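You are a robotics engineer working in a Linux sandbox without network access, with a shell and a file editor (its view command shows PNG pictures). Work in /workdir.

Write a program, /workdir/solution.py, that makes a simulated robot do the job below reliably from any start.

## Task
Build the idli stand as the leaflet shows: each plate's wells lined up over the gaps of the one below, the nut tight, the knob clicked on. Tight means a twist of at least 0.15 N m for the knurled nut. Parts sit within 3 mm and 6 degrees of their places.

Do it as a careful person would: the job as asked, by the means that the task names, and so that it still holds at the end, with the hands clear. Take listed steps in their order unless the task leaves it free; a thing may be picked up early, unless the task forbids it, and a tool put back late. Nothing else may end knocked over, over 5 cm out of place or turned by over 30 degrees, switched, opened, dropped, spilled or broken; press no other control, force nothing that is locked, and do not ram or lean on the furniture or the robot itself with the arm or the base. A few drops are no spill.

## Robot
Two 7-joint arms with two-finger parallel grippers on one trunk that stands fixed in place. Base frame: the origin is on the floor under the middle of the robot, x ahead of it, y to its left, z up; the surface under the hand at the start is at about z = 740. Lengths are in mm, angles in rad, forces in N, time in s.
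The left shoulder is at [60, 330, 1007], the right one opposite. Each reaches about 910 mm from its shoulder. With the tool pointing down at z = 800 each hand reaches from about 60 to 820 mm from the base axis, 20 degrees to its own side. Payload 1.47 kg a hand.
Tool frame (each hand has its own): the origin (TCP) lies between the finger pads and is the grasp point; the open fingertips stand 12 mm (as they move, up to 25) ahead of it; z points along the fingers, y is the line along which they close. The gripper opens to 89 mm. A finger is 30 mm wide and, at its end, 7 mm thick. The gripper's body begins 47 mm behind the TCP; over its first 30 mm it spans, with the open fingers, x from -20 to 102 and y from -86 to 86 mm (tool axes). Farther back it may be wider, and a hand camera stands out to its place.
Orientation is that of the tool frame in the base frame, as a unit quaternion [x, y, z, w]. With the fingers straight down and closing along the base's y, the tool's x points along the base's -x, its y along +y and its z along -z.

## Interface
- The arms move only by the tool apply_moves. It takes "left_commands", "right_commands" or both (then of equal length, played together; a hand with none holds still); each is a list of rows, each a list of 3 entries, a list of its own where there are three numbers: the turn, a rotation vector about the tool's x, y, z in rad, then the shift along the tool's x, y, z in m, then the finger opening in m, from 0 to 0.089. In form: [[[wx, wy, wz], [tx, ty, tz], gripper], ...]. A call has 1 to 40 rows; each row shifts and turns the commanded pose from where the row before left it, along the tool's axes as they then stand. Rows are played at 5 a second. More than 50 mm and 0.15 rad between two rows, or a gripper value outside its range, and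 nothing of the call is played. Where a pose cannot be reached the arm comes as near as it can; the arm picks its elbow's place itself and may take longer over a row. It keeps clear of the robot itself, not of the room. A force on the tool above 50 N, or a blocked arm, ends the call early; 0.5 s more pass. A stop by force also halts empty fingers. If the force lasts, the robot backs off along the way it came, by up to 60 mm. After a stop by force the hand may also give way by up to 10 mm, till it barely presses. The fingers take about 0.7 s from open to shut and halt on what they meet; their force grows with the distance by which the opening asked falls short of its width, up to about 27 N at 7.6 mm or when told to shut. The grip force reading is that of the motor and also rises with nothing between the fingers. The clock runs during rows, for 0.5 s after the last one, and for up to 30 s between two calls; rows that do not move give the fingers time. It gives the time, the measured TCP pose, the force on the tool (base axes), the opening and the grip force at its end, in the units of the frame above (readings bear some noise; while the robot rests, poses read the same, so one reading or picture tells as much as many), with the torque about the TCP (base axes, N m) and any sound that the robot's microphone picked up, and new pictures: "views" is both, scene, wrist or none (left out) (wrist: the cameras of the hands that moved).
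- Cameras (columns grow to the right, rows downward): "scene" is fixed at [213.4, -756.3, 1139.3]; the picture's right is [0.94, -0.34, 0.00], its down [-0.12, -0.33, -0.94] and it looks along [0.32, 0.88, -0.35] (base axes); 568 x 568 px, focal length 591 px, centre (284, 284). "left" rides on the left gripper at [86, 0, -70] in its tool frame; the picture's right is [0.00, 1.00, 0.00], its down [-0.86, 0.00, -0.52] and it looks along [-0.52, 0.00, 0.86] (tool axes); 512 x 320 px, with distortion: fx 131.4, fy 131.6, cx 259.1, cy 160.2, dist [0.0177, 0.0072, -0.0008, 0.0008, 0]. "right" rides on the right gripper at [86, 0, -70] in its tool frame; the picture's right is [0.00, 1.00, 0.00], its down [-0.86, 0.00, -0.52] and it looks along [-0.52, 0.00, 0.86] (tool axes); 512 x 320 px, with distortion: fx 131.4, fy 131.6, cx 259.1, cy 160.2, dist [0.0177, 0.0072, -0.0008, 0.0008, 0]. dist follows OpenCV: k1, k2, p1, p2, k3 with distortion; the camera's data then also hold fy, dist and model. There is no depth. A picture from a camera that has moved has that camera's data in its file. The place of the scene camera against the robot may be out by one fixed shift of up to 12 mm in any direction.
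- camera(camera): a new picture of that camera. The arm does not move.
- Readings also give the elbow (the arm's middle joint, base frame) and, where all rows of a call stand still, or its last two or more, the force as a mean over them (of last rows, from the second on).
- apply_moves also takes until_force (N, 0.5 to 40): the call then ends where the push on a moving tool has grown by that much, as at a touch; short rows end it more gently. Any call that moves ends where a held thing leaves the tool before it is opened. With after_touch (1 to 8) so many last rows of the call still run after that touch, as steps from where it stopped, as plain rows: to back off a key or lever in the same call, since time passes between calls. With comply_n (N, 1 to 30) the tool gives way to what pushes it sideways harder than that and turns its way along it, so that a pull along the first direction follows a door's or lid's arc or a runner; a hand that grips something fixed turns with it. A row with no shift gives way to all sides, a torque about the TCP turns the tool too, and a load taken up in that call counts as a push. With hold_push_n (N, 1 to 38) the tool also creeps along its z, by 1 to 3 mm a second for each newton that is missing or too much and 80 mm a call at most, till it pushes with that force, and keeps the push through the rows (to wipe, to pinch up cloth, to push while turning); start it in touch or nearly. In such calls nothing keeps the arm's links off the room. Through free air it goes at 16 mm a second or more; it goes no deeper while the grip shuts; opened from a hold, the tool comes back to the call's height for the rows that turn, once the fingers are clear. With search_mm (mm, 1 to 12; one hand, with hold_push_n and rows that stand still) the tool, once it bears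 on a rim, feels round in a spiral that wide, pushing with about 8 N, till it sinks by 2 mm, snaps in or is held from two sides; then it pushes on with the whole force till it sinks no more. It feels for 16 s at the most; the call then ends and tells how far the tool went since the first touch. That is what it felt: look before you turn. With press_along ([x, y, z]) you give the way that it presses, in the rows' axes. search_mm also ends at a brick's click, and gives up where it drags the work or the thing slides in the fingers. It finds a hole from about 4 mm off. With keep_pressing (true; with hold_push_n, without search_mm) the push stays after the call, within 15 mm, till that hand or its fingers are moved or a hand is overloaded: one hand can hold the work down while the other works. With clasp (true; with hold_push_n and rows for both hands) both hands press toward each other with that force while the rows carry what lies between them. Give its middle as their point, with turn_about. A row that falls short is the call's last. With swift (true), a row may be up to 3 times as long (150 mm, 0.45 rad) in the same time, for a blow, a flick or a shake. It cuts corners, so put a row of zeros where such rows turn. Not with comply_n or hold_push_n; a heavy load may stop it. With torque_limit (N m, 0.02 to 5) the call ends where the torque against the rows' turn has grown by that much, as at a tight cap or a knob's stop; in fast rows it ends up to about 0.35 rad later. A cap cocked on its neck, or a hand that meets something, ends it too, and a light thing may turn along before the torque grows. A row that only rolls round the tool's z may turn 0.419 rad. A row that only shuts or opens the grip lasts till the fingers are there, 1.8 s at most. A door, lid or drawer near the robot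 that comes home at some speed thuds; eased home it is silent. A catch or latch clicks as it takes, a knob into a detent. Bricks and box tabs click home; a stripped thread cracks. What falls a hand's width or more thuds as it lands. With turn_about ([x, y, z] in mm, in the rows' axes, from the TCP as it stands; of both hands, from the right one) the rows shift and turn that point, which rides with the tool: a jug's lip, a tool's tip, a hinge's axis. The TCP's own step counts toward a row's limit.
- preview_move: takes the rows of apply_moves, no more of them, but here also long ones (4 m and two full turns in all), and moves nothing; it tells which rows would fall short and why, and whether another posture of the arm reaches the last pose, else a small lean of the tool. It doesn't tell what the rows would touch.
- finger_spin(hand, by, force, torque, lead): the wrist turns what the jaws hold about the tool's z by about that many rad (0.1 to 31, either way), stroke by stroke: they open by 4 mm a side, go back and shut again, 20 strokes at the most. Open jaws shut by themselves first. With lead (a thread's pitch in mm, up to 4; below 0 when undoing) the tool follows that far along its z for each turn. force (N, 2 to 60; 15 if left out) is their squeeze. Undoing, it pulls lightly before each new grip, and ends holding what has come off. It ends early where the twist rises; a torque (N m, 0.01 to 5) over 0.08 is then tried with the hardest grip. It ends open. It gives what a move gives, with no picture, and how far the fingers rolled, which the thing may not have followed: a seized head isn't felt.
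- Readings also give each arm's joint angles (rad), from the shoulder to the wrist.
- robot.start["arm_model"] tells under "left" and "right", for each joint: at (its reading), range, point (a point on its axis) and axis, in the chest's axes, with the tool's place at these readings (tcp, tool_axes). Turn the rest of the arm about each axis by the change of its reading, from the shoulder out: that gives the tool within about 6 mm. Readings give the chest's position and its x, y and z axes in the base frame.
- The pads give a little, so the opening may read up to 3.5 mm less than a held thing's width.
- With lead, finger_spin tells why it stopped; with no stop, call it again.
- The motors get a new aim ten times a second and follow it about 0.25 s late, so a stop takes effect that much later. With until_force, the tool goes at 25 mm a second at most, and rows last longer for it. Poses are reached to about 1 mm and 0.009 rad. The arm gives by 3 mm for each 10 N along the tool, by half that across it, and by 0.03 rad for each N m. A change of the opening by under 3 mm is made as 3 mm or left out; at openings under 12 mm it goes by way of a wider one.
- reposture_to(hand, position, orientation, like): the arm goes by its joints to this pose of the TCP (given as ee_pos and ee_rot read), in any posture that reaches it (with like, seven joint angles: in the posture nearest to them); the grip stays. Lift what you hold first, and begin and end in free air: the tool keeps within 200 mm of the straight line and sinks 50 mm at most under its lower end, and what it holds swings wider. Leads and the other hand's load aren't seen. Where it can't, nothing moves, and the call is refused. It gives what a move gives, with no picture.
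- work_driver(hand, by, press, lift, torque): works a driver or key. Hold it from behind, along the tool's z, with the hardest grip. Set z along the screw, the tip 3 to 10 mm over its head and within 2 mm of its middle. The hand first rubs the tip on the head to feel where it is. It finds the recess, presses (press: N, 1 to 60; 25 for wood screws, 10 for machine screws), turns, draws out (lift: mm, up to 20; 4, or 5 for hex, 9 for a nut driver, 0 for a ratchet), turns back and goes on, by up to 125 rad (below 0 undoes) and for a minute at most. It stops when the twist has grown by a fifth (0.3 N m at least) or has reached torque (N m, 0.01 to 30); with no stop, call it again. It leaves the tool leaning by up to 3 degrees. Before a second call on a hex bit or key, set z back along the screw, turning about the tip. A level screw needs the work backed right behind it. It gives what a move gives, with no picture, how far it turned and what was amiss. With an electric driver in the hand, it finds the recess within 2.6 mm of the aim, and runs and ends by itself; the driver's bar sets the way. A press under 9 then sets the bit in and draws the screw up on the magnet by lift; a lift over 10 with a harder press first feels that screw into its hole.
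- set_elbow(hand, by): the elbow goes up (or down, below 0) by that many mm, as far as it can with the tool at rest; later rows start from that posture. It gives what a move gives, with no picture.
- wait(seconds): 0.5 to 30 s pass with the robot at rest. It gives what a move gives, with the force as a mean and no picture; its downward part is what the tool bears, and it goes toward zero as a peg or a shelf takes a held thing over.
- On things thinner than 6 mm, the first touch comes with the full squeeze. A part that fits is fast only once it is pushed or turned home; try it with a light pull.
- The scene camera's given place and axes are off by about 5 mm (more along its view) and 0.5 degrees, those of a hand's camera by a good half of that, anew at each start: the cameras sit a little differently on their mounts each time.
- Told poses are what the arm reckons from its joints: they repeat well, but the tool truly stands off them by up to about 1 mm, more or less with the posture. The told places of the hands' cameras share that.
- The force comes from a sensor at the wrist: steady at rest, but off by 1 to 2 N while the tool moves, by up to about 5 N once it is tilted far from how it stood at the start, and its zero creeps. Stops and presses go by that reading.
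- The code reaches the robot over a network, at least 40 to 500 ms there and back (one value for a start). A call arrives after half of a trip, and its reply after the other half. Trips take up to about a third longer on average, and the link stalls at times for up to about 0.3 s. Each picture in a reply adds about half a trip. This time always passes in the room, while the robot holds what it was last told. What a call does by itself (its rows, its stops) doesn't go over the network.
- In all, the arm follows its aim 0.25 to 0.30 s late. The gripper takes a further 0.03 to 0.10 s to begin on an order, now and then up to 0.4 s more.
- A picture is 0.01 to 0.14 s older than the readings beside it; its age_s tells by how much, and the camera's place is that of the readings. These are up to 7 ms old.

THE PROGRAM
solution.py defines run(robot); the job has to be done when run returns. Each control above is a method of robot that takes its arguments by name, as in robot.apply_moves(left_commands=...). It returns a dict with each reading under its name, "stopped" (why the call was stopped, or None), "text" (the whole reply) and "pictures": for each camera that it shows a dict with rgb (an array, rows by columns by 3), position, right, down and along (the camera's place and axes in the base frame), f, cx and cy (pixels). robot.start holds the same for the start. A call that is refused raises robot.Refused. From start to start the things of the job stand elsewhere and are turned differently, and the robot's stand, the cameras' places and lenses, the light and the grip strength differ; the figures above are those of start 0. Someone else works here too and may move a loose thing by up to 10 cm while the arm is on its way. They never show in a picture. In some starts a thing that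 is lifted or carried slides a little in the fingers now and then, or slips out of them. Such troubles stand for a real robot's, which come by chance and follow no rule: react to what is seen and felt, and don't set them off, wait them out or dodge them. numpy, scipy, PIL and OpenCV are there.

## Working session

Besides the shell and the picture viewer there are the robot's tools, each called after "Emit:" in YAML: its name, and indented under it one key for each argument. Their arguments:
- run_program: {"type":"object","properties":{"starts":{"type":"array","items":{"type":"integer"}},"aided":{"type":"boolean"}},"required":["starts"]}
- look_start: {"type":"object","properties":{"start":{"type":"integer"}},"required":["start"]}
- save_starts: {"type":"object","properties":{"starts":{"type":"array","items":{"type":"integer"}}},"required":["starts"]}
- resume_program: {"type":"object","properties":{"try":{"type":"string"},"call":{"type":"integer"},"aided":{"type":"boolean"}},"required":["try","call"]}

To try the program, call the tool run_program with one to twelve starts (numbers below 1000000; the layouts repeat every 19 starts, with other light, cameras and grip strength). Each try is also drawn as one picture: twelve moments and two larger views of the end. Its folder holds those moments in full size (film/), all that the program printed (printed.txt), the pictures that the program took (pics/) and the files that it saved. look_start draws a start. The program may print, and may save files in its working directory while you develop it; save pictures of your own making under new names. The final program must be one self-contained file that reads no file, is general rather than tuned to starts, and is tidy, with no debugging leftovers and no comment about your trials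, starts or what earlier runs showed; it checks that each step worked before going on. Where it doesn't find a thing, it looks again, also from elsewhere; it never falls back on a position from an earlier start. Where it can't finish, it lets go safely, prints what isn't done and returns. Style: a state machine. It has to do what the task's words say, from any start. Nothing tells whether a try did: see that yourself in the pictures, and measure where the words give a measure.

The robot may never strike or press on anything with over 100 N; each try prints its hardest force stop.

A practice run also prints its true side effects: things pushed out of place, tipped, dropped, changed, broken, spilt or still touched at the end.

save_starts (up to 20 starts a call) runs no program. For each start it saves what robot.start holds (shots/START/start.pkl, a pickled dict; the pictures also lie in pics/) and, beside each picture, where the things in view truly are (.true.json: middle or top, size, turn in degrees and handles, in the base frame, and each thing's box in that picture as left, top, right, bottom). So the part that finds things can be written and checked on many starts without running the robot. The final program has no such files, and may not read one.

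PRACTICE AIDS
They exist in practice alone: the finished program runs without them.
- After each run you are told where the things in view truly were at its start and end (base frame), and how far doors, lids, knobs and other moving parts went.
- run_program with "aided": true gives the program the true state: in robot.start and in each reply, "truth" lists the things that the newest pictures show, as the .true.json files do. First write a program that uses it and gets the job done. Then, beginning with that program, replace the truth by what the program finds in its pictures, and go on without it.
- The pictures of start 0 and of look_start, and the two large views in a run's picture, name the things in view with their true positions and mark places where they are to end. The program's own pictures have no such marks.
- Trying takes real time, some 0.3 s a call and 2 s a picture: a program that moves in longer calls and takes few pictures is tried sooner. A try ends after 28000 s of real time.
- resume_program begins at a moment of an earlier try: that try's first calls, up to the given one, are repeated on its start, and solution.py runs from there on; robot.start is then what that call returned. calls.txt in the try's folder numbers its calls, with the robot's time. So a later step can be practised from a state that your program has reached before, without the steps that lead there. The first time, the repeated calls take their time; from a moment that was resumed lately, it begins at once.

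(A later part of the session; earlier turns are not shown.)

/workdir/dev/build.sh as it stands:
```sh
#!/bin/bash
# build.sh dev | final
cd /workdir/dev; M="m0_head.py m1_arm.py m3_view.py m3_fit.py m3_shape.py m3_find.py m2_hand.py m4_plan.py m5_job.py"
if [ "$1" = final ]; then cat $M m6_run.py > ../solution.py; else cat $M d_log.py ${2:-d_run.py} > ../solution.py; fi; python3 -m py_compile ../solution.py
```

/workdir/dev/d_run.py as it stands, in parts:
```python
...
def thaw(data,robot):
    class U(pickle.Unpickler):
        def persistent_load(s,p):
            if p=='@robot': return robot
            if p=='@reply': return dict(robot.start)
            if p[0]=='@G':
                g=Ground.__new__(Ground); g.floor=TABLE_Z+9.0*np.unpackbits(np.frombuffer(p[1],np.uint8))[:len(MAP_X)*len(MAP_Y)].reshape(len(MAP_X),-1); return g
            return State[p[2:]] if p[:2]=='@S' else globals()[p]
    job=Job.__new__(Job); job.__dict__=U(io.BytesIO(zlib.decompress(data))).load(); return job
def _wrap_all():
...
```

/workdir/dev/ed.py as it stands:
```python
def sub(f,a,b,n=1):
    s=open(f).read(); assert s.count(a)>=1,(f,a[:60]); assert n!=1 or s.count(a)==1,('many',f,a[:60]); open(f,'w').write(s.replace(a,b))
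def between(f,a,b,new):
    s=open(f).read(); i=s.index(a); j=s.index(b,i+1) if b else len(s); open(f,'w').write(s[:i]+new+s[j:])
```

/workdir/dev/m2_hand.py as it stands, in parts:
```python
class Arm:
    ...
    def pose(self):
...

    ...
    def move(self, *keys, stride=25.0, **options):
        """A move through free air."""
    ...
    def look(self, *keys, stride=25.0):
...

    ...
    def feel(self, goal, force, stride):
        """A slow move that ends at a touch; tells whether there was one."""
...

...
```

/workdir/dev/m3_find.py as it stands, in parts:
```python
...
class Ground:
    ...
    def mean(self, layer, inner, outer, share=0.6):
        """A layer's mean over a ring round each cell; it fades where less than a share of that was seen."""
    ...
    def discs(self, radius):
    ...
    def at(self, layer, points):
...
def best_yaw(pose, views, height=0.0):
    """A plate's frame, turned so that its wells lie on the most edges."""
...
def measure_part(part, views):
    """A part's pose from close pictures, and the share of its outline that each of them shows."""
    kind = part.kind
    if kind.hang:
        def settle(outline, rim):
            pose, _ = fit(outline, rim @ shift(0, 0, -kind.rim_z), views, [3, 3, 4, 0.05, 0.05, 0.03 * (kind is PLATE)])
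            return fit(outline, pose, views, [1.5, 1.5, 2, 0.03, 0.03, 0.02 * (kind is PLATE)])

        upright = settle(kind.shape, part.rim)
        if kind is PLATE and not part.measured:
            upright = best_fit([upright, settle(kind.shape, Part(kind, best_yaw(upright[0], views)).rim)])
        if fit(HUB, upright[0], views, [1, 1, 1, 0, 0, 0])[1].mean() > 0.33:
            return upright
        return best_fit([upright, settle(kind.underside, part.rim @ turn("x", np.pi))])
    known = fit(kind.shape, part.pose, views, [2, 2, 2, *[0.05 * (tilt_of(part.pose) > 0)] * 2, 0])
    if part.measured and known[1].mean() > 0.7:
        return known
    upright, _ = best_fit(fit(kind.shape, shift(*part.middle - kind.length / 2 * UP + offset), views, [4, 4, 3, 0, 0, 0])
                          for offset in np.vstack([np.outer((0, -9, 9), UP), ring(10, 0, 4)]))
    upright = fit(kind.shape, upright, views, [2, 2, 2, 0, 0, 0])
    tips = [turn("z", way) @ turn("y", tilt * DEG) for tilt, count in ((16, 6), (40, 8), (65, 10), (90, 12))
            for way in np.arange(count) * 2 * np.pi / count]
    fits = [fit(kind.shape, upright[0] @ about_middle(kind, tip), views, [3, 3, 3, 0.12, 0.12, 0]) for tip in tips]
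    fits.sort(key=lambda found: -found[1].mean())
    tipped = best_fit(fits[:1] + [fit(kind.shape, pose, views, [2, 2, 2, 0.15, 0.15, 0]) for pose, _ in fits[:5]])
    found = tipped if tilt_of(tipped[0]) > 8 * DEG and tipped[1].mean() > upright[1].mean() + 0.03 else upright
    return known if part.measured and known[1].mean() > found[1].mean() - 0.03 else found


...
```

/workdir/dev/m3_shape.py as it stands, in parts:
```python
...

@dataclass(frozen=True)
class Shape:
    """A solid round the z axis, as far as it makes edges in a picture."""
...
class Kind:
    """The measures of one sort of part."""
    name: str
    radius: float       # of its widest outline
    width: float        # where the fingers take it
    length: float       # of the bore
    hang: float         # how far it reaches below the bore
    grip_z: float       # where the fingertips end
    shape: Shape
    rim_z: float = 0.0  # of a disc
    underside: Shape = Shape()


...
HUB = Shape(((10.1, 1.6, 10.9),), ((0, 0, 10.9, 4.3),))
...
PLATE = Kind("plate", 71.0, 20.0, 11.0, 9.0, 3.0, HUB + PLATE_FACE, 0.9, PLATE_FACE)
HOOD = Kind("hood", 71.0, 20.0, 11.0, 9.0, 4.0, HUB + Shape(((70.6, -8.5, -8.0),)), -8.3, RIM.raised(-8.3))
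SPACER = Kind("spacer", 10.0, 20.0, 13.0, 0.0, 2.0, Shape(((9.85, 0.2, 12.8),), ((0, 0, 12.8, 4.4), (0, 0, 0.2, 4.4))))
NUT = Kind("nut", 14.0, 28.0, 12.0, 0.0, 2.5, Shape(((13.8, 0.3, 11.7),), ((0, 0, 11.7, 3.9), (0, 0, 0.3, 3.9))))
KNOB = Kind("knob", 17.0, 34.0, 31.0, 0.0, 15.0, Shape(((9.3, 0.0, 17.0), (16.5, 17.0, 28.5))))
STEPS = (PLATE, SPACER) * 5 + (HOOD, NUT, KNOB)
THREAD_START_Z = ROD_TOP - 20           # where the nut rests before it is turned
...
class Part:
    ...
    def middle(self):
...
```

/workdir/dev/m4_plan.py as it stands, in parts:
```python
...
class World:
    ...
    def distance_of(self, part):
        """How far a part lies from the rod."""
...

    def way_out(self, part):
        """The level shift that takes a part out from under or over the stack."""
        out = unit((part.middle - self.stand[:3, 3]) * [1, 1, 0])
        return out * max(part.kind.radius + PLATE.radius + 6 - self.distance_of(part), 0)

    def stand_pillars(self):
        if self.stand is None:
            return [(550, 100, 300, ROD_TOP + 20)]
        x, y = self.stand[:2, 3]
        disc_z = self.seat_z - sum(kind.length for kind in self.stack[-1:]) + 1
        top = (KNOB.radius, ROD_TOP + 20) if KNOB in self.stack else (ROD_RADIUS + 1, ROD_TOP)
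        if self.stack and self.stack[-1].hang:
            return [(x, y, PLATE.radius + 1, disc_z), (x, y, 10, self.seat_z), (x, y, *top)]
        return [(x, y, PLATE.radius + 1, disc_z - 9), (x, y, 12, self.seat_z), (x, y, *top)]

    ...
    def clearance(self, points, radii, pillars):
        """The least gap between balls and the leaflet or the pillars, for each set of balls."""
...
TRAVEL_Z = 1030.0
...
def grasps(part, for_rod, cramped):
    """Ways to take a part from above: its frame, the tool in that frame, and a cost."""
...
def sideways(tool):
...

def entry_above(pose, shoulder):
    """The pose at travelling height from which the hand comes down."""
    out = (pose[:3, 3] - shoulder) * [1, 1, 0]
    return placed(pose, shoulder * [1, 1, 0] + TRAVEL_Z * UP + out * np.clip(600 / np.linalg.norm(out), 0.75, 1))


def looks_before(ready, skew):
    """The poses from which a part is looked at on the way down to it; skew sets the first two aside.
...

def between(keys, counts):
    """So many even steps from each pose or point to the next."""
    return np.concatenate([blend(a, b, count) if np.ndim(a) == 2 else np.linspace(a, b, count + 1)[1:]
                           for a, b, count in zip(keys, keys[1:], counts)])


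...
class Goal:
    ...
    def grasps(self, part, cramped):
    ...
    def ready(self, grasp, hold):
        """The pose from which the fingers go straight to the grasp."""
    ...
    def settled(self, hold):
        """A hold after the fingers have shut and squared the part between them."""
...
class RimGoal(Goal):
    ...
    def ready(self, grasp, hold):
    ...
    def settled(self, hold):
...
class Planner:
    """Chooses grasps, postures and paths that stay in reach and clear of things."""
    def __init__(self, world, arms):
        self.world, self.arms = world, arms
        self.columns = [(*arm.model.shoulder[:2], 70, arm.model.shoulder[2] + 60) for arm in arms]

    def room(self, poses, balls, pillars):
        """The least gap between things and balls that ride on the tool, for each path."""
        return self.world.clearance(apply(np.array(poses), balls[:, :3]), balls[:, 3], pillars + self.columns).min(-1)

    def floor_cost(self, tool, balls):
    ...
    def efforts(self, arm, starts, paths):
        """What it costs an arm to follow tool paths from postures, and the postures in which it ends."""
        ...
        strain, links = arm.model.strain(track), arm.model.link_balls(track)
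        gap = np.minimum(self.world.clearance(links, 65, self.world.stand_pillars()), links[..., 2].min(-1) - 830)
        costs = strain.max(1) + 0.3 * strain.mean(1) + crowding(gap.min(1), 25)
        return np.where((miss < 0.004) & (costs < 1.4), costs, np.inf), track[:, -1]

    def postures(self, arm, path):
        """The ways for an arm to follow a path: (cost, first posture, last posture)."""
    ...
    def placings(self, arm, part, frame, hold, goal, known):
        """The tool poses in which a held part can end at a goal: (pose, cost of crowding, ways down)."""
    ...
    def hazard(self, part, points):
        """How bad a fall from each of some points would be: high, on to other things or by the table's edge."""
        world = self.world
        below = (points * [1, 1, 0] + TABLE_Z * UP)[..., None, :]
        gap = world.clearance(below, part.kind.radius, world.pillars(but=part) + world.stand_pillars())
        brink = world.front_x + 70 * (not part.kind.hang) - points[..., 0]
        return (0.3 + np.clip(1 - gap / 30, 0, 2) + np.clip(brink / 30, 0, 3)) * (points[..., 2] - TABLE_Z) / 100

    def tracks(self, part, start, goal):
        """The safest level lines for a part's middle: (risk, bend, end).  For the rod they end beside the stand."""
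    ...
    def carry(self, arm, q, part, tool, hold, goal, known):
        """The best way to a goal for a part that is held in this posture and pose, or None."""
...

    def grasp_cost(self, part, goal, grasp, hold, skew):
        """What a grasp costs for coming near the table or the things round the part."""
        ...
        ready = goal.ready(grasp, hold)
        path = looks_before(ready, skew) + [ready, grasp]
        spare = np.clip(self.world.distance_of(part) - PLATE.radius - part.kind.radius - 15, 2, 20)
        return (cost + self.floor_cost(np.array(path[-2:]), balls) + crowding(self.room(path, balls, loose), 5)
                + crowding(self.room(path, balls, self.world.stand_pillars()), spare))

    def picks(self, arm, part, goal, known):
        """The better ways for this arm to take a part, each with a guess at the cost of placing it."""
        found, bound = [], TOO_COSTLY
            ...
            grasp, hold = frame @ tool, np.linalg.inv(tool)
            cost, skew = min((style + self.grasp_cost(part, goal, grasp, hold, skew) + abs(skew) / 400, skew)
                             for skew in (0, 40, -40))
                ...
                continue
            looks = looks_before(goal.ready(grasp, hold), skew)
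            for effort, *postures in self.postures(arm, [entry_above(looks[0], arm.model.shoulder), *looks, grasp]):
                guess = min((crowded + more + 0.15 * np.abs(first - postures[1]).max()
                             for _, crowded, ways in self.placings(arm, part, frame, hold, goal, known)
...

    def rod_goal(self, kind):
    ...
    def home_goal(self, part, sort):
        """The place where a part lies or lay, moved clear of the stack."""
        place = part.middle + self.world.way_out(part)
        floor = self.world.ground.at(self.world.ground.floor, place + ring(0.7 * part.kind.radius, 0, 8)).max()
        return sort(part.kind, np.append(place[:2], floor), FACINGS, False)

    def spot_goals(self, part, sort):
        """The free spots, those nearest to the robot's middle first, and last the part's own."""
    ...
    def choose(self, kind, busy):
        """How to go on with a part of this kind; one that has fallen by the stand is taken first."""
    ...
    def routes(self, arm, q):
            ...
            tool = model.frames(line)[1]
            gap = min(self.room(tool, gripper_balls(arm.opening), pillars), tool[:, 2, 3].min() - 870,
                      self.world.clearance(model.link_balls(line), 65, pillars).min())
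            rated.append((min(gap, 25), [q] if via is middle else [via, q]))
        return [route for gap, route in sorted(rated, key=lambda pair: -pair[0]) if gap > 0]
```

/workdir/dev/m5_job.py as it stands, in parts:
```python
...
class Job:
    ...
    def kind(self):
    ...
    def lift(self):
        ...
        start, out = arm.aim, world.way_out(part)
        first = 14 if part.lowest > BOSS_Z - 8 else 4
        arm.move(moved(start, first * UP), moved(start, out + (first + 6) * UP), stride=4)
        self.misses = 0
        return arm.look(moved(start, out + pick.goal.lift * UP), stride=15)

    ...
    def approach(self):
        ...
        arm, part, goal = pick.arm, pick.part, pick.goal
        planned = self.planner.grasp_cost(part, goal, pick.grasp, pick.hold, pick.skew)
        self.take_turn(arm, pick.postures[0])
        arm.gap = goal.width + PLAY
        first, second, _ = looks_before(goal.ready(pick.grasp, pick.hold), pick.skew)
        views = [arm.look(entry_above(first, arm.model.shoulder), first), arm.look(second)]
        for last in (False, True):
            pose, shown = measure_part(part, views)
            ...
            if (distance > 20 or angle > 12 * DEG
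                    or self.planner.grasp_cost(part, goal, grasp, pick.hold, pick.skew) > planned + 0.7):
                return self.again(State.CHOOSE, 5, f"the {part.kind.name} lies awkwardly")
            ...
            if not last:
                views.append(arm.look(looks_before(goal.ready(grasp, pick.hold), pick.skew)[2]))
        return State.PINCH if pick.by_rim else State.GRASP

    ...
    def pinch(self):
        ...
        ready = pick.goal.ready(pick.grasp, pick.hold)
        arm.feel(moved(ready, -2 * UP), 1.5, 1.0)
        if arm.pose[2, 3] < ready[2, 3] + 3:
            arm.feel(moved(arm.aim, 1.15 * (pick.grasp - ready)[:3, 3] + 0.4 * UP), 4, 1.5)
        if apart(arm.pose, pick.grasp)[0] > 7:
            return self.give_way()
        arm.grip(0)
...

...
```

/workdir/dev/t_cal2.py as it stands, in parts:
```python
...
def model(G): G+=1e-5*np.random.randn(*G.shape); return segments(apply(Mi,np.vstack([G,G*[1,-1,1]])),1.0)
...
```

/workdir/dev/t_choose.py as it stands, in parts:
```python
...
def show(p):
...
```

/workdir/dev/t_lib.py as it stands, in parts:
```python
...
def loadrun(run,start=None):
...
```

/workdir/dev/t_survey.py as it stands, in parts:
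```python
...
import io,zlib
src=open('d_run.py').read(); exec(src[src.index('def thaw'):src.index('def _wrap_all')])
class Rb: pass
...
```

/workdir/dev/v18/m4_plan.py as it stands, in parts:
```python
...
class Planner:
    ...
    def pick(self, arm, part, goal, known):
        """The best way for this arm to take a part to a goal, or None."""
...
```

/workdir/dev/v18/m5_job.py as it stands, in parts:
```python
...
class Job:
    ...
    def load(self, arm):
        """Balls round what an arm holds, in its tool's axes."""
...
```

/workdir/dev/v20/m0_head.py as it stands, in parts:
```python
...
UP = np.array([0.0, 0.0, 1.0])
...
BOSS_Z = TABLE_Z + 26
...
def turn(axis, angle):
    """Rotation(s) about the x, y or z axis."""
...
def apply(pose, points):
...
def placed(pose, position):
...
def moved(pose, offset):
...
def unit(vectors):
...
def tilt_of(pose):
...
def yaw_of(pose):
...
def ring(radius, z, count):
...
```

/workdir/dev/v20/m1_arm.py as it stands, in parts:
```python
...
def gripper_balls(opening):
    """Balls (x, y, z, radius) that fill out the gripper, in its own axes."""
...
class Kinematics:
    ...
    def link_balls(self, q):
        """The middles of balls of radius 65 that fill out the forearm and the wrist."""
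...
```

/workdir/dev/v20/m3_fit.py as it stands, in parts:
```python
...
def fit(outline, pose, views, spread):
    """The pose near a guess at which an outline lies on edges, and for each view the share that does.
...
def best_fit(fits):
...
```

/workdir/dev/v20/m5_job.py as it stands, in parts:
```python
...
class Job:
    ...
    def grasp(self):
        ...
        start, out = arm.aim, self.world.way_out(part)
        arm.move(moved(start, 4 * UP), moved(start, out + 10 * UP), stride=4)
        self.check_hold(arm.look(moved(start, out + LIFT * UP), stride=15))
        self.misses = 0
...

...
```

```bash
cd /workdir/dev; cat > /tmp/e10.py <<'E'
import sys; sys.path.insert(0,'.')
from ed import *
f='m4_plan.py'
between(f,'    def way_out(self, part):','    def stand_pillars','''    def outward(self, part):
        return unit((part.middle - self.stand[:3, 3]) * [1, 1, 0])

    def way_out(self, part):
        """The level shift that takes a part out from under the stack's discs."""
        radius, z = self.top_disc
        edge = apply(part.pose, ring(part.kind.radius, part.kind.rim_z, 24)) - self.stand[:3, 3]
        nearest = np.hypot(edge[:, 0], edge[:, 1])[edge[:, 2] < z - 3].min(initial=np.inf)
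        return self.outward(part) * max(radius + 6 - nearest, 0)

''')
sub(f,'''        place = part.middle + self.world.way_out(part)
        floor = self.world.ground.at(self.world.ground.floor, place + ring(0.7 * part.kind.radius, 0, 8)).max()
''','''        world = self.world
        place = part.middle + world.outward(part) * max(part.kind.radius + PLATE.radius + 6 - world.distance_of(part), 0)
        floor = world.ground.at(world.ground.floor, place + ring(0.7 * part.kind.radius, 0, 8)).max()
''')
between(f,'def entry_above(','def between(','''def way_in(ready, skew, shoulder):
    """The way down to a part: a pose at travelling height, and three from which it is looked at.

    skew sets the first two looks aside; where the camera is over the fingers, they also stand back."""
    back = -100 * ready[:3, 2] * [1, 1, 0] * (ready[2, 0] > 0.1)
    first, second = (moved(ready, (skew + across) * sideways(ready) + back + 72 * UP) for across in (40, -40))
    out = (first[:3, 3] - shoulder) * [1, 1, 0]
    entry = shoulder * [1, 1, 0] + TRAVEL_Z * UP + out * np.clip(600 / np.linalg.norm(out), 0.75, 1)
    return [placed(ready, entry), first, second, moved(ready, 22 * UP)]


''')
sub(f,'''        self.columns = [(*arm.model.shoulder[:2], 70, arm.model.shoulder[2] + 60) for arm in arms]
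''','''        self.columns = {arm: (*arm.model.shoulder[:2], 90, arm.model.shoulder[2] + 90) for arm in arms}
''')
sub(f,'''        return self.world.clearance(apply(np.array(poses), balls[:, :3]), balls[:, 3], pillars + self.columns).min(-1)
''','''        points = apply(np.array(poses), balls[:, :3])
        return self.world.clearance(points, balls[:, 3], [*pillars, *self.columns.values()]).min(-1)
''')
sub(f,'''        gap = np.minimum(self.world.clearance(links, 65, self.world.stand_pillars()), links[..., 2].min(-1) - 830)
''','''        pillars = self.world.stand_pillars() + [column for other, column in self.columns.items() if other is not arm]
        gap = np.minimum(self.world.clearance(links, 65, pillars), links[..., 2].min(-1) - 830)
''')
sub(f,'def grasp_cost(self, part, goal, grasp, hold, skew):','def grasp_cost(self, arm, part, goal, grasp, hold, skew):')
sub(f,'''        path = looks_before(ready, skew) + [ready, grasp]
''','''        keys = way_in(ready, skew, arm.model.shoulder)
        path = np.concatenate([*np.linspace(keys[:-1], keys[1:], 9), [ready, grasp]])
''')
sub(f,'self.floor_cost(np.array(path[-2:]), balls)','self.floor_cost(path[-2:], balls)')
sub(f,'self.grasp_cost(part, goal, grasp, hold, skew) + abs','self.grasp_cost(arm, part, goal, grasp, hold, skew) + abs')
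sub(f,'''            looks = looks_before(goal.ready(grasp, hold), skew)
            for effort, *postures in self.postures(arm, [entry_above(looks[0], arm.model.shoulder), *looks, grasp]):
''','''            path = way_in(goal.ready(grasp, hold), skew, arm.model.shoulder) + [grasp]
            for effort, *postures in self.postures(arm, path):
''')
between(f,'            gap = min(self.room(tool, gripper_balls(arm.opening), pillars)','        return [route for gap','''            gap = min(self.room(tool[1:], gripper_balls(arm.opening), pillars),
                      tool[:, 2, 3].min() - min(870, tool[0, 2, 3] - 10),
                      self.world.clearance(model.link_balls(line), 65, pillars).min())
            rated.append((min(gap, 25), [q] if via is middle else [via, q]))
''')
f='m5_job.py'
sub(f,'planned = self.planner.grasp_cost(part,','planned = self.planner.grasp_cost(arm, part,')
sub(f,'or self.planner.grasp_cost(part,','or self.planner.grasp_cost(arm, part,')
sub(f,'''        first, second, _ = looks_before(goal.ready(pick.grasp, pick.hold), pick.skew)
        views = [arm.look(entry_above(first, arm.model.shoulder), first), arm.look(second)]
''','''        entry, first, second, _ = way_in(goal.ready(pick.grasp, pick.hold), pick.skew, arm.model.shoulder)
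        views = [arm.look(entry, first), arm.look(second)]
''')
sub(f,'looks_before(goal.ready(grasp, pick.hold), pick.skew)[2]','way_in(goal.ready(grasp, pick.hold), pick.skew, arm.model.shoulder)[-1]')
sub(f,'''        first = 14 if part.lowest > BOSS_Z - 8 else 4
        arm.move(moved(start, first * UP), moved(start, out + (first + 6) * UP), stride=4)
''','''        arm.move(moved(start, 4 * UP), moved(start, out + 10 * UP), stride=4)
''')
sub(f,'''        arm.feel(moved(ready, -2 * UP), 1.5, 1.0)
        if arm.pose[2, 3] < ready[2, 3] + 3:
            arm.feel(moved(arm.aim, 1.15 * (pick.grasp - ready)[:3, 3] + 0.4 * UP), 4, 1.5)
''','''        arm.feel(moved(ready, -2 * UP), 1.5, 1.0)
        if arm.pose[2, 3] < ready[2, 3] + 3:
            arm.move(moved(arm.aim, 0.7 * UP))
            arm.feel(moved(arm.aim, 1.15 * (pick.grasp - ready)[:3, 3]), 8, 1.5)
''')
f='m3_find.py'
between(f,'        upright = settle(kind.shape, part.rim)','    known = fit(','''        if part.measured and part.overturned:
            return settle(kind.underside, part.rim @ turn("x", np.pi))
        upright = settle(kind.shape, part.rim)
        if kind is PLATE and not part.measured:
            upright = best_fit([upright, settle(kind.shape, Part(kind, best_yaw(upright[0], views)).rim)])
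        if fit(HUB, upright[0], views, [1, 1, 1, 0, 0, 0])[1].mean() > 0.33:
            return upright
        return best_fit([upright, settle(kind.underside, part.rim @ turn("x", np.pi))])
''')
f='m3_shape.py'
sub(f,'    rim_z: float = 0.0  # of a disc\n    underside: Shape = Shape()\n','    rim_z: float        # the height of its widest outline\n    underside: Shape = Shape()\n')
sub(f,'''SPACER = Kind("spacer", 10.0, 20.0, 13.0, 0.0, 2.0, Shape(((9.85, 0.2, 12.8),), ((0, 0, 12.8, 4.4), (0, 0, 0.2, 4.4))))
NUT = Kind("nut", 14.0, 28.0, 12.0, 0.0, 2.5, Shape(((13.8, 0.3, 11.7),), ((0, 0, 11.7, 3.9), (0, 0, 0.3, 3.9))))
KNOB = Kind("knob", 17.0, 34.0, 31.0, 0.0, 15.0, Shape(((9.3, 0.0, 17.0), (16.5, 17.0, 28.5))))
''','''SPACER = Kind("spacer", 10.0, 20.0, 13.0, 0.0, 2.0, tube(9.85, 4.4, 0.2, 12.8), 6.5)
NUT = Kind("nut", 14.0, 28.0, 12.0, 0.0, 2.5, tube(13.8, 3.9, 0.3, 11.7), 6.0)
KNOB = Kind("knob", 17.0, 34.0, 31.0, 0.0, 15.0, Shape(((9.3, 0.0, 17.0), (16.5, 17.0, 28.5))), 23.0)
''')
sub(f,'''@dataclass(frozen=True)
class Kind:''','''def tube(radius, bore, bottom, top):
    return Shape(((radius, bottom, top),), ((0, 0, top, bore), (0, 0, bottom, bore)))


@dataclass(frozen=True)
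class Kind:''')
E
python3 /tmp/e10.py && ./build.sh dev; grep -n "looks_before\|entry_above" *.py | grep -v "^d_job\|^e[0-9]"; export OMP_NUM_THREADS=1; (python3 t_plan.py 29 35 22 > /tmp/a.txt 2>&1 &); python3 t_choose.py 25 124 471 124 315 120 425 115 556 125 346 126 94 117 195 122 223; sleep 45; cat /tmp/a.txt
```

```text
d_util.py:15:    if arm.aim[2,3]<TRAVEL_Z-15: arm.move(entry_above(arm.aim,arm.model.shoulder))
t_plan2.py:6:    g=frame@tool; c=pl.grasp_cost(p,g); looks=looks_before(g); ps=pl.postures(arm,[entry_above(looks[0],arm.model.shoulder),*looks,g])
29 10  pL0.9 sL0.6 pL0.9 sL0.6 pL0.9 sL0.6 pL1.0 sR0.6 pR0.9 sR0.7 hR0.9 nR0.2* nR0.6 kR0.6 24sTraceback (most recent call last):
  File "/workdir/dev/t_choose.py", line 17, in <module>
    t0=time.time(); p=job.planner.choose(k,job.arm); print(st,c,'seat',w.seat_z,['r%.0f'%w.distance_of(x) for x in w.parts if x.kind is k],show(p),'%.0fs'%(time.time()-t0),flush=True)
                      ~~~~~~~~~~~~~~~~~~^^^^^^^^^^^
  File "m4_plan.py", line 518, in choose
    return self.choose_among(strays, busy) or self.choose_among([part for part in parts if part not in strays], busy)
           ~~~~~~~~~~~~~~~~~^^^^^^^^^^^^^^
  File "m4_plan.py", line 522, in choose_among
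    best = self.best_pick(parts, self.rod_goal(parts[0].kind), busy) if parts else None
           ~~~~~~~~~~~~~~^^^^^^^^^^^^^^^^^^^^^^^^^^^^^^^^^^^^^^^^^^^
  File "m4_plan.py", line 504, in best_pick
    for guess, pick in self.picks(arm, part, goal, known)]
                       ~~~~~~~~~~^^^^^^^^^^^^^^^^^^^^^^^^
  File "m4_plan.py", line 460, in picks
    cost, skew = min((style + self.grasp_cost(arm, part, goal, grasp, hold, skew) + abs(skew) / 400, skew)
                 ~~~^^^^^^^^^^^^^^^^^^^^^^^^^^^^^^^^^^^^^^^^^^^^^^^^^^^^^^^^^^^^^^^^^^^^^^^^^^^^^^^^^^^^^^
                     for skew in (0, 40, -40))
                     ^^^^^^^^^^^^^^^^^^^^^^^^^
  File "m4_plan.py", line 460, in <genexpr>
    cost, skew = min((style + self.grasp_cost(arm, part, goal, grasp, hold, skew) + abs(skew) / 400, skew)
                              ~~~~~~~~~~~~~~~^^^^^^^^^^^^^^^^^^^^^^^^^^^^^^^^^^^^
  File "m4_plan.py", line 452, in grasp_cost
    return (cost + self.floor_cost(path[-2:], balls) + crowding(self.room(path, balls, loose), 5)
                                                                ~~~~~~~~~^^^^^^^^^^^^^^^^^^^^
  File "m4_plan.py", line 349, in room
    return self.world.clearance(points, balls[:, 3], [*pillars, *self.columns.values()]).min(-1)
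                                                                 ^^^^^^^^^^^^^^^^^^^
AttributeError: 'list' object has no attribute 'values'
```

```bash
cd /workdir/dev; python3 - <<'E'
import sys; sys.path.insert(0,'.')
from ed import *
sub('d_run.py',".load(); return job",".load(); job.planner=Planner(job.world,job.arms); return job")
E
export OMP_NUM_THREADS=1; python3 t_choose.py 25 124 471 124 315 120 425 115 556 125 346 126 94 117 195 122 223;  cat /tmp/a.txt; awk '/c47[0-9]/{p=1} p' ../runs/025_start124/trace.txt | grep survey | cut -c1-170
```

```text
124 471 seat 849.0 ['r69'] NONE 6s
124 315 seat 838.0 ['r80'] left plate rod [649.  83. 805.] tilt 63 cost 1.17 tool z [ 0.6 -0.7 -0.4] y [-0.1  0.4 -0.9] skew 0 -> [661.   4. 838.] 1s
120 425 seat 862.0 ['r158'] left plate RIM [487. 294. 752.] tilt 177 cost 2.28 tool z [-0.3 -0.7 -0.6] y [-0.3 -0.6  0.8] skew 0 -> [437. -17. 748.] 1s
115 556 seat 862.0 ['r187'] left plate RIM [394. 217. 752.] tilt 177 cost 1.49 tool z [ 0.4  0.7 -0.5] y [0.3 0.5 0.8] skew 0 -> [ 376. -125.  749.] 1s
125 346 seat 825.0 ['r48'] left spacer rod [608. 156. 824.] tilt 0 cost 0.58 tool z [-0.2 -0.6 -0.8] y [ 1.  -0.3  0. ] skew 0 -> [619. 109. 825.] 1s
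126 94 seat 790.0 ['r81'] left plate rod [588. 151. 767.] tilt 17 cost 1.16 tool z [-0.3 -0.6 -0.7] y [ 1.  -0.1 -0.3] skew 0 -> [516. 114. 790.] 1s
117 195 seat 790.0 ['r76'] left plate rod [667. 132. 775.] tilt 18 cost 0.95 tool z [ 0.1 -0.8 -0.6] y [ 0.9  0.3 -0.2] skew 0 -> [634.  63. 790.] 1s
122 223 seat 801.0 [] NONE 0s
29 10  pL0.9 sL0.6 pL0.9 sL0.6 pL0.9 sL0.6 pL1.0 sR0.6 pR0.9 sR0.7 hR0.9 nR0.2* nR0.6 kR0.6 24s
35 16  pL0.9 sL0.6 pL0.9 sL0.6 pL0.9 sL0.6 pL0.9 sL0.6 pL1.0 sL0.7 hL0.9 nR0.6 kR0.6 27s
22 3  pL0.9 sL0.6 pL0.9 sL0.6 pL0.9 sL0.6 pL0.9 sR0.7 pR1.0 sR1.8* sR0.6 hR0.9 nR0.6 kR0.7 23s
[7 t1116 c521 cpu4] survey [660.3   4.9] h(696,-254) p(492,418) s(778,106) s(651,-68) k(737,-375) n(849,-346)
[7 t1245 c587 cpu4] survey [660.7   4.5] h(696,-254) p(492,418) s(778,106) s(651,-68) n(849,-345) k(735,-375) n(763,706)
[7 t1362 c646 cpu4] survey [661.    4.4] h(696,-254) p(492,419) s(778,106) s(651,-69) n(848,-344) k(736,-374)
[7 t1486 c708 cpu4] survey [660.9   4.3] h(696,-254) p(492,418) s(778,106) s(649,-68) k(737,-372) n(849,-343)
```

```bash
cd /workdir/dev; cat > t_why.py <<'E'
# t_why.py run start call x y : why no grasp
from t_rims import *
run,st,c,x,y=map(int,sys.argv[1:6]); L=loadrun(run,st); e=[e for e in L if e['call']>=c and 'snap' in e and e['snap'][0] in('choose','recover')][0]
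r=Rb(); r.start=e; job=thaw(e['snap'][1],r); w=job.world; pl=job.planner
p=min(w.parts,key=lambda p:np.hypot(p.middle[0]-x,p.middle[1]-y)); print(e['call'],p.kind.name,p.middle,tilt_of(p.pose)/DEG,p.blocked,p.doubt,'leaflet',w.leaflet[:3,3],yaw_of(w.leaflet)/DEG,'stand',w.stand[:2,3],w.top_disc)
for goal in [pl.rod_goal(p.kind)]+pl.spot_goals(p,Goal)[:1]:
  for arm in job.arms:
    out=[]
    for frame,tool,style in goal.grasps(p,w.distance_of(p)<p.kind.radius+110):
        g=frame@tool; h=np.linalg.inv(tool); cst,sk=min((style+pl.grasp_cost(arm,p,goal,g,h,s),s) for s in (0,40,-40)); out.append((cst,sk,g,h,frame))
    out.sort(key=lambda o:o[0])
    for cst,sk,g,h,frame in out[:4]:
        ps=pl.postures(arm,way_in(goal.ready(g,h),sk,arm.model.shoulder)+[g]); print(goal.on_rod,arm.side,'%.2f'%cst,sk,g[:3,2],g[:3,1],'post',['%.2f'%q[0] for q in ps],'plac',len(pl.placings(arm,p,frame,h,goal,{})))
    print('picks',len(pl.picks(arm,p,goal,{})), 'tracks',len(pl.tracks(p,p.middle+55*UP,goal)))
E
export OMP_NUM_THREADS=1; python3 t_why.py 25 124 587 778 106
```

```text
587 spacer [777.55 105.61 746.5 ] 0.0 [] 0.0 leaflet [807.5 -57.5 743. ] 0.0 stand [660.72   4.47] (71.0, 838.9)
True left 0.48 40 [ 0.52 -0.3  -0.8 ] [0.5  0.87 0.  ] post ['0.23', '0.20', '0.19'] plac 11
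True left 0.51 40 [ 0.52 -0.3  -0.8 ] [0.5  0.87 0.  ] post ['0.23', '0.20', '0.19'] plac 11
True left 0.54 0 [ 0.3  -0.52 -0.8 ] [0.87 0.5  0.  ] post ['0.06', '0.08', '0.19'] plac 11
True left 0.56 0 [ 0.3  -0.52 -0.8 ] [0.87 0.5  0.  ] post ['0.06', '0.08', '0.20'] plac 11
picks 16 tracks 12
True right 0.48 40 [ 0.52 -0.3  -0.8 ] [0.5  0.87 0.  ] post [] plac 11
True right 0.51 40 [ 0.52 -0.3  -0.8 ] [0.5  0.87 0.  ] post [] plac 11
True right 0.54 0 [ 0.3  -0.52 -0.8 ] [0.87 0.5  0.  ] post [] plac 11
True right 0.56 0 [ 0.3  -0.52 -0.8 ] [0.87 0.5  0.  ] post [] plac 11
picks 0 tracks 12
False left 0.34 -40 [ 0.  0. -1.] [0. 1. 0.] post [] plac 24
False left 0.42 -40 [ 0.54 -0.54 -0.64] [-0.71 -0.71  0.  ] post ['0.12', '0.26', '0.23'] plac 8
False left 0.48 -40 [ 0.52 -0.3  -0.8 ] [-0.5  -0.87  0.  ] post ['0.19', '0.17', '0.18'] plac 9
False left 0.48 40 [ 0.52 -0.3  -0.8 ] [0.5  0.87 0.  ] post ['0.23', '0.20', '0.19'] plac 9
picks 25 tracks 3
False right 0.34 -40 [ 0.  0. -1.] [0. 1. 0.] post [] plac 24
False right 0.42 -40 [ 0.54 -0.54 -0.64] [-0.71 -0.71  0.  ] post [] plac 16
False right 0.48 -40 [ 0.52 -0.3  -0.8 ] [-0.5  -0.87  0.  ] post [] plac 19
False right 0.48 40 [ 0.52 -0.3  -0.8 ] [0.5  0.87 0.  ] post [] plac 20
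picks 0 tracks 3
```

```bash
cd /workdir/dev; cat >> t_why.py <<'E'
from t_choose import show
print(show(pl.choose(p.kind,job.arm)))
goal=pl.rod_goal(p.kind)
for arm in job.arms:
  for guess,pick in sorted(pl.picks(arm,p,goal,{}),key=lambda g:g[0]+g[1].cost)[:3]:
    c=pl.carry(arm,pick.postures[1],p,moved(pick.grasp,w.way_out(p)+55*UP),goal.settled(pick.hold),goal,{}); print(arm.side,'%.2f %.2f'%(guess,pick.cost),c and c.cost)
print(np.linalg.norm(p.middle-job.arms[0].model.shoulder))
E
export OMP_NUM_THREADS=1; python3 t_why.py 25 124 587 778 106 | tail -6; awk '/c47[0-9]/{p=1} p' ../runs/025_start124/trace.txt | cut -c1-120 | head -12
```

```text
picks 0 tracks 3
left spacer rod [778. 106. 746.] tilt 0 cost 1.16 tool z [ 0.4 -0.4 -0.8] y [0.7 0.7 0. ] skew 0 -> [661.   4. 849.]
left 0.07 0.57 0.5901381627573098
left 0.07 0.60 0.5889950474148166
left 0.07 0.60 0.5856428817500023
795.5484651583612
[7 t1032 c471 cpu0] recover 
     stand [661.    4.3] yaw 75.9 73
     stand [660.3   4.9] yaw 76.0 75
[7 t1116 c521 cpu4] survey [660.3   4.9] h(696,-254) p(492,418) s(778,106) s(651,-68) k(737,-375) n(849,-346)
[7 t1116 c521 cpu6] choose spacer left [777.5 105.6 746.5] cost 1.16 
     part [778.7  98.5 748.4] tilt 90 [83. 68.]
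[7 t1148 c533 cpu1] approach 
!! choose: no spacer is in sight and in reach
[7 t1148 c533 cpu0] recover 
     stand [660.7   4.5] yaw 75.9 72
     stand [660.7   4.5] yaw 75.9 72
[7 t1245 c587 cpu4] survey [660.7   4.5] h(696,-254) p(492,418) s(778,106) s(651,-68) n(849,-345) k(735,-375) n(763,706)
```

```bash
cd /workdir/dev; export OMP_NUM_THREADS=1; python3 t_why.py 25 124 533 778 100 | cut -c1-150
```

```text
533 spacer [780.41 104.76 748.35] 90.18526382019247 [] 0.0 leaflet [807.5 -57.5 743. ] 0.0 stand [660.35   4.86] (71.0, 838.9)
True left 3.48 0 [ 0.16  0.58 -0.8 ] [ 0.97 -0.26  0.  ] post [] plac 11
True left 5.66 -40 [ 0.18  0.68 -0.71] [ 0.97 -0.26  0.  ] post [] plac 10
True left 7.82 -40 [ 0.21  0.77 -0.6 ] [ 0.97 -0.26  0.  ] post [] plac 11
True left 8.53 -40 [ 0.22  0.83 -0.5 ] [ 0.97 -0.26  0.  ] post [] plac 11
picks 0 tracks 12
True right 3.48 0 [ 0.16  0.58 -0.8 ] [ 0.97 -0.26  0.  ] post [] plac 11
True right 5.66 -40 [ 0.18  0.68 -0.71] [ 0.97 -0.26  0.  ] post [] plac 11
True right 7.82 -40 [ 0.21  0.77 -0.6 ] [ 0.97 -0.26  0.  ] post [] plac 11
True right 8.53 -40 [ 0.22  0.83 -0.5 ] [ 0.97 -0.26  0.  ] post [] plac 11
picks 0 tracks 12
False left 1.79 0 [ 0.09  0.33 -0.94] [ 0.97 -0.26  0.  ] post [] plac 13
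False left 3.14 -40 [-0. -0. -1.] [ 0.97 -0.26  0.  ] post [] plac 22
False left 3.48 0 [ 0.16  0.58 -0.8 ] [ 0.97 -0.26  0.  ] post [] plac 9
False left 5.66 -40 [ 0.18  0.68 -0.71] [ 0.97 -0.26  0.  ] post [] plac 8
picks 0 tracks 3
False right 1.79 0 [ 0.09  0.33 -0.94] [ 0.97 -0.26  0.  ] post [] plac 24
False right 3.14 -40 [-0. -0. -1.] [ 0.97 -0.26  0.  ] post [] plac 24
False right 3.48 0 [ 0.16  0.58 -0.8 ] [ 0.97 -0.26  0.  ] post [] plac 18
False right 5.66 -40 [ 0.18  0.68 -0.71] [ 0.97 -0.26  0.  ] post [] plac 16
picks 0 tracks 3
NONE
797.7640853329235
```

```bash
cd /workdir/dev; ./build.sh dev; mkdir -p v26; cp m*.py d_run.py v26/
```

```text
(no output)
```

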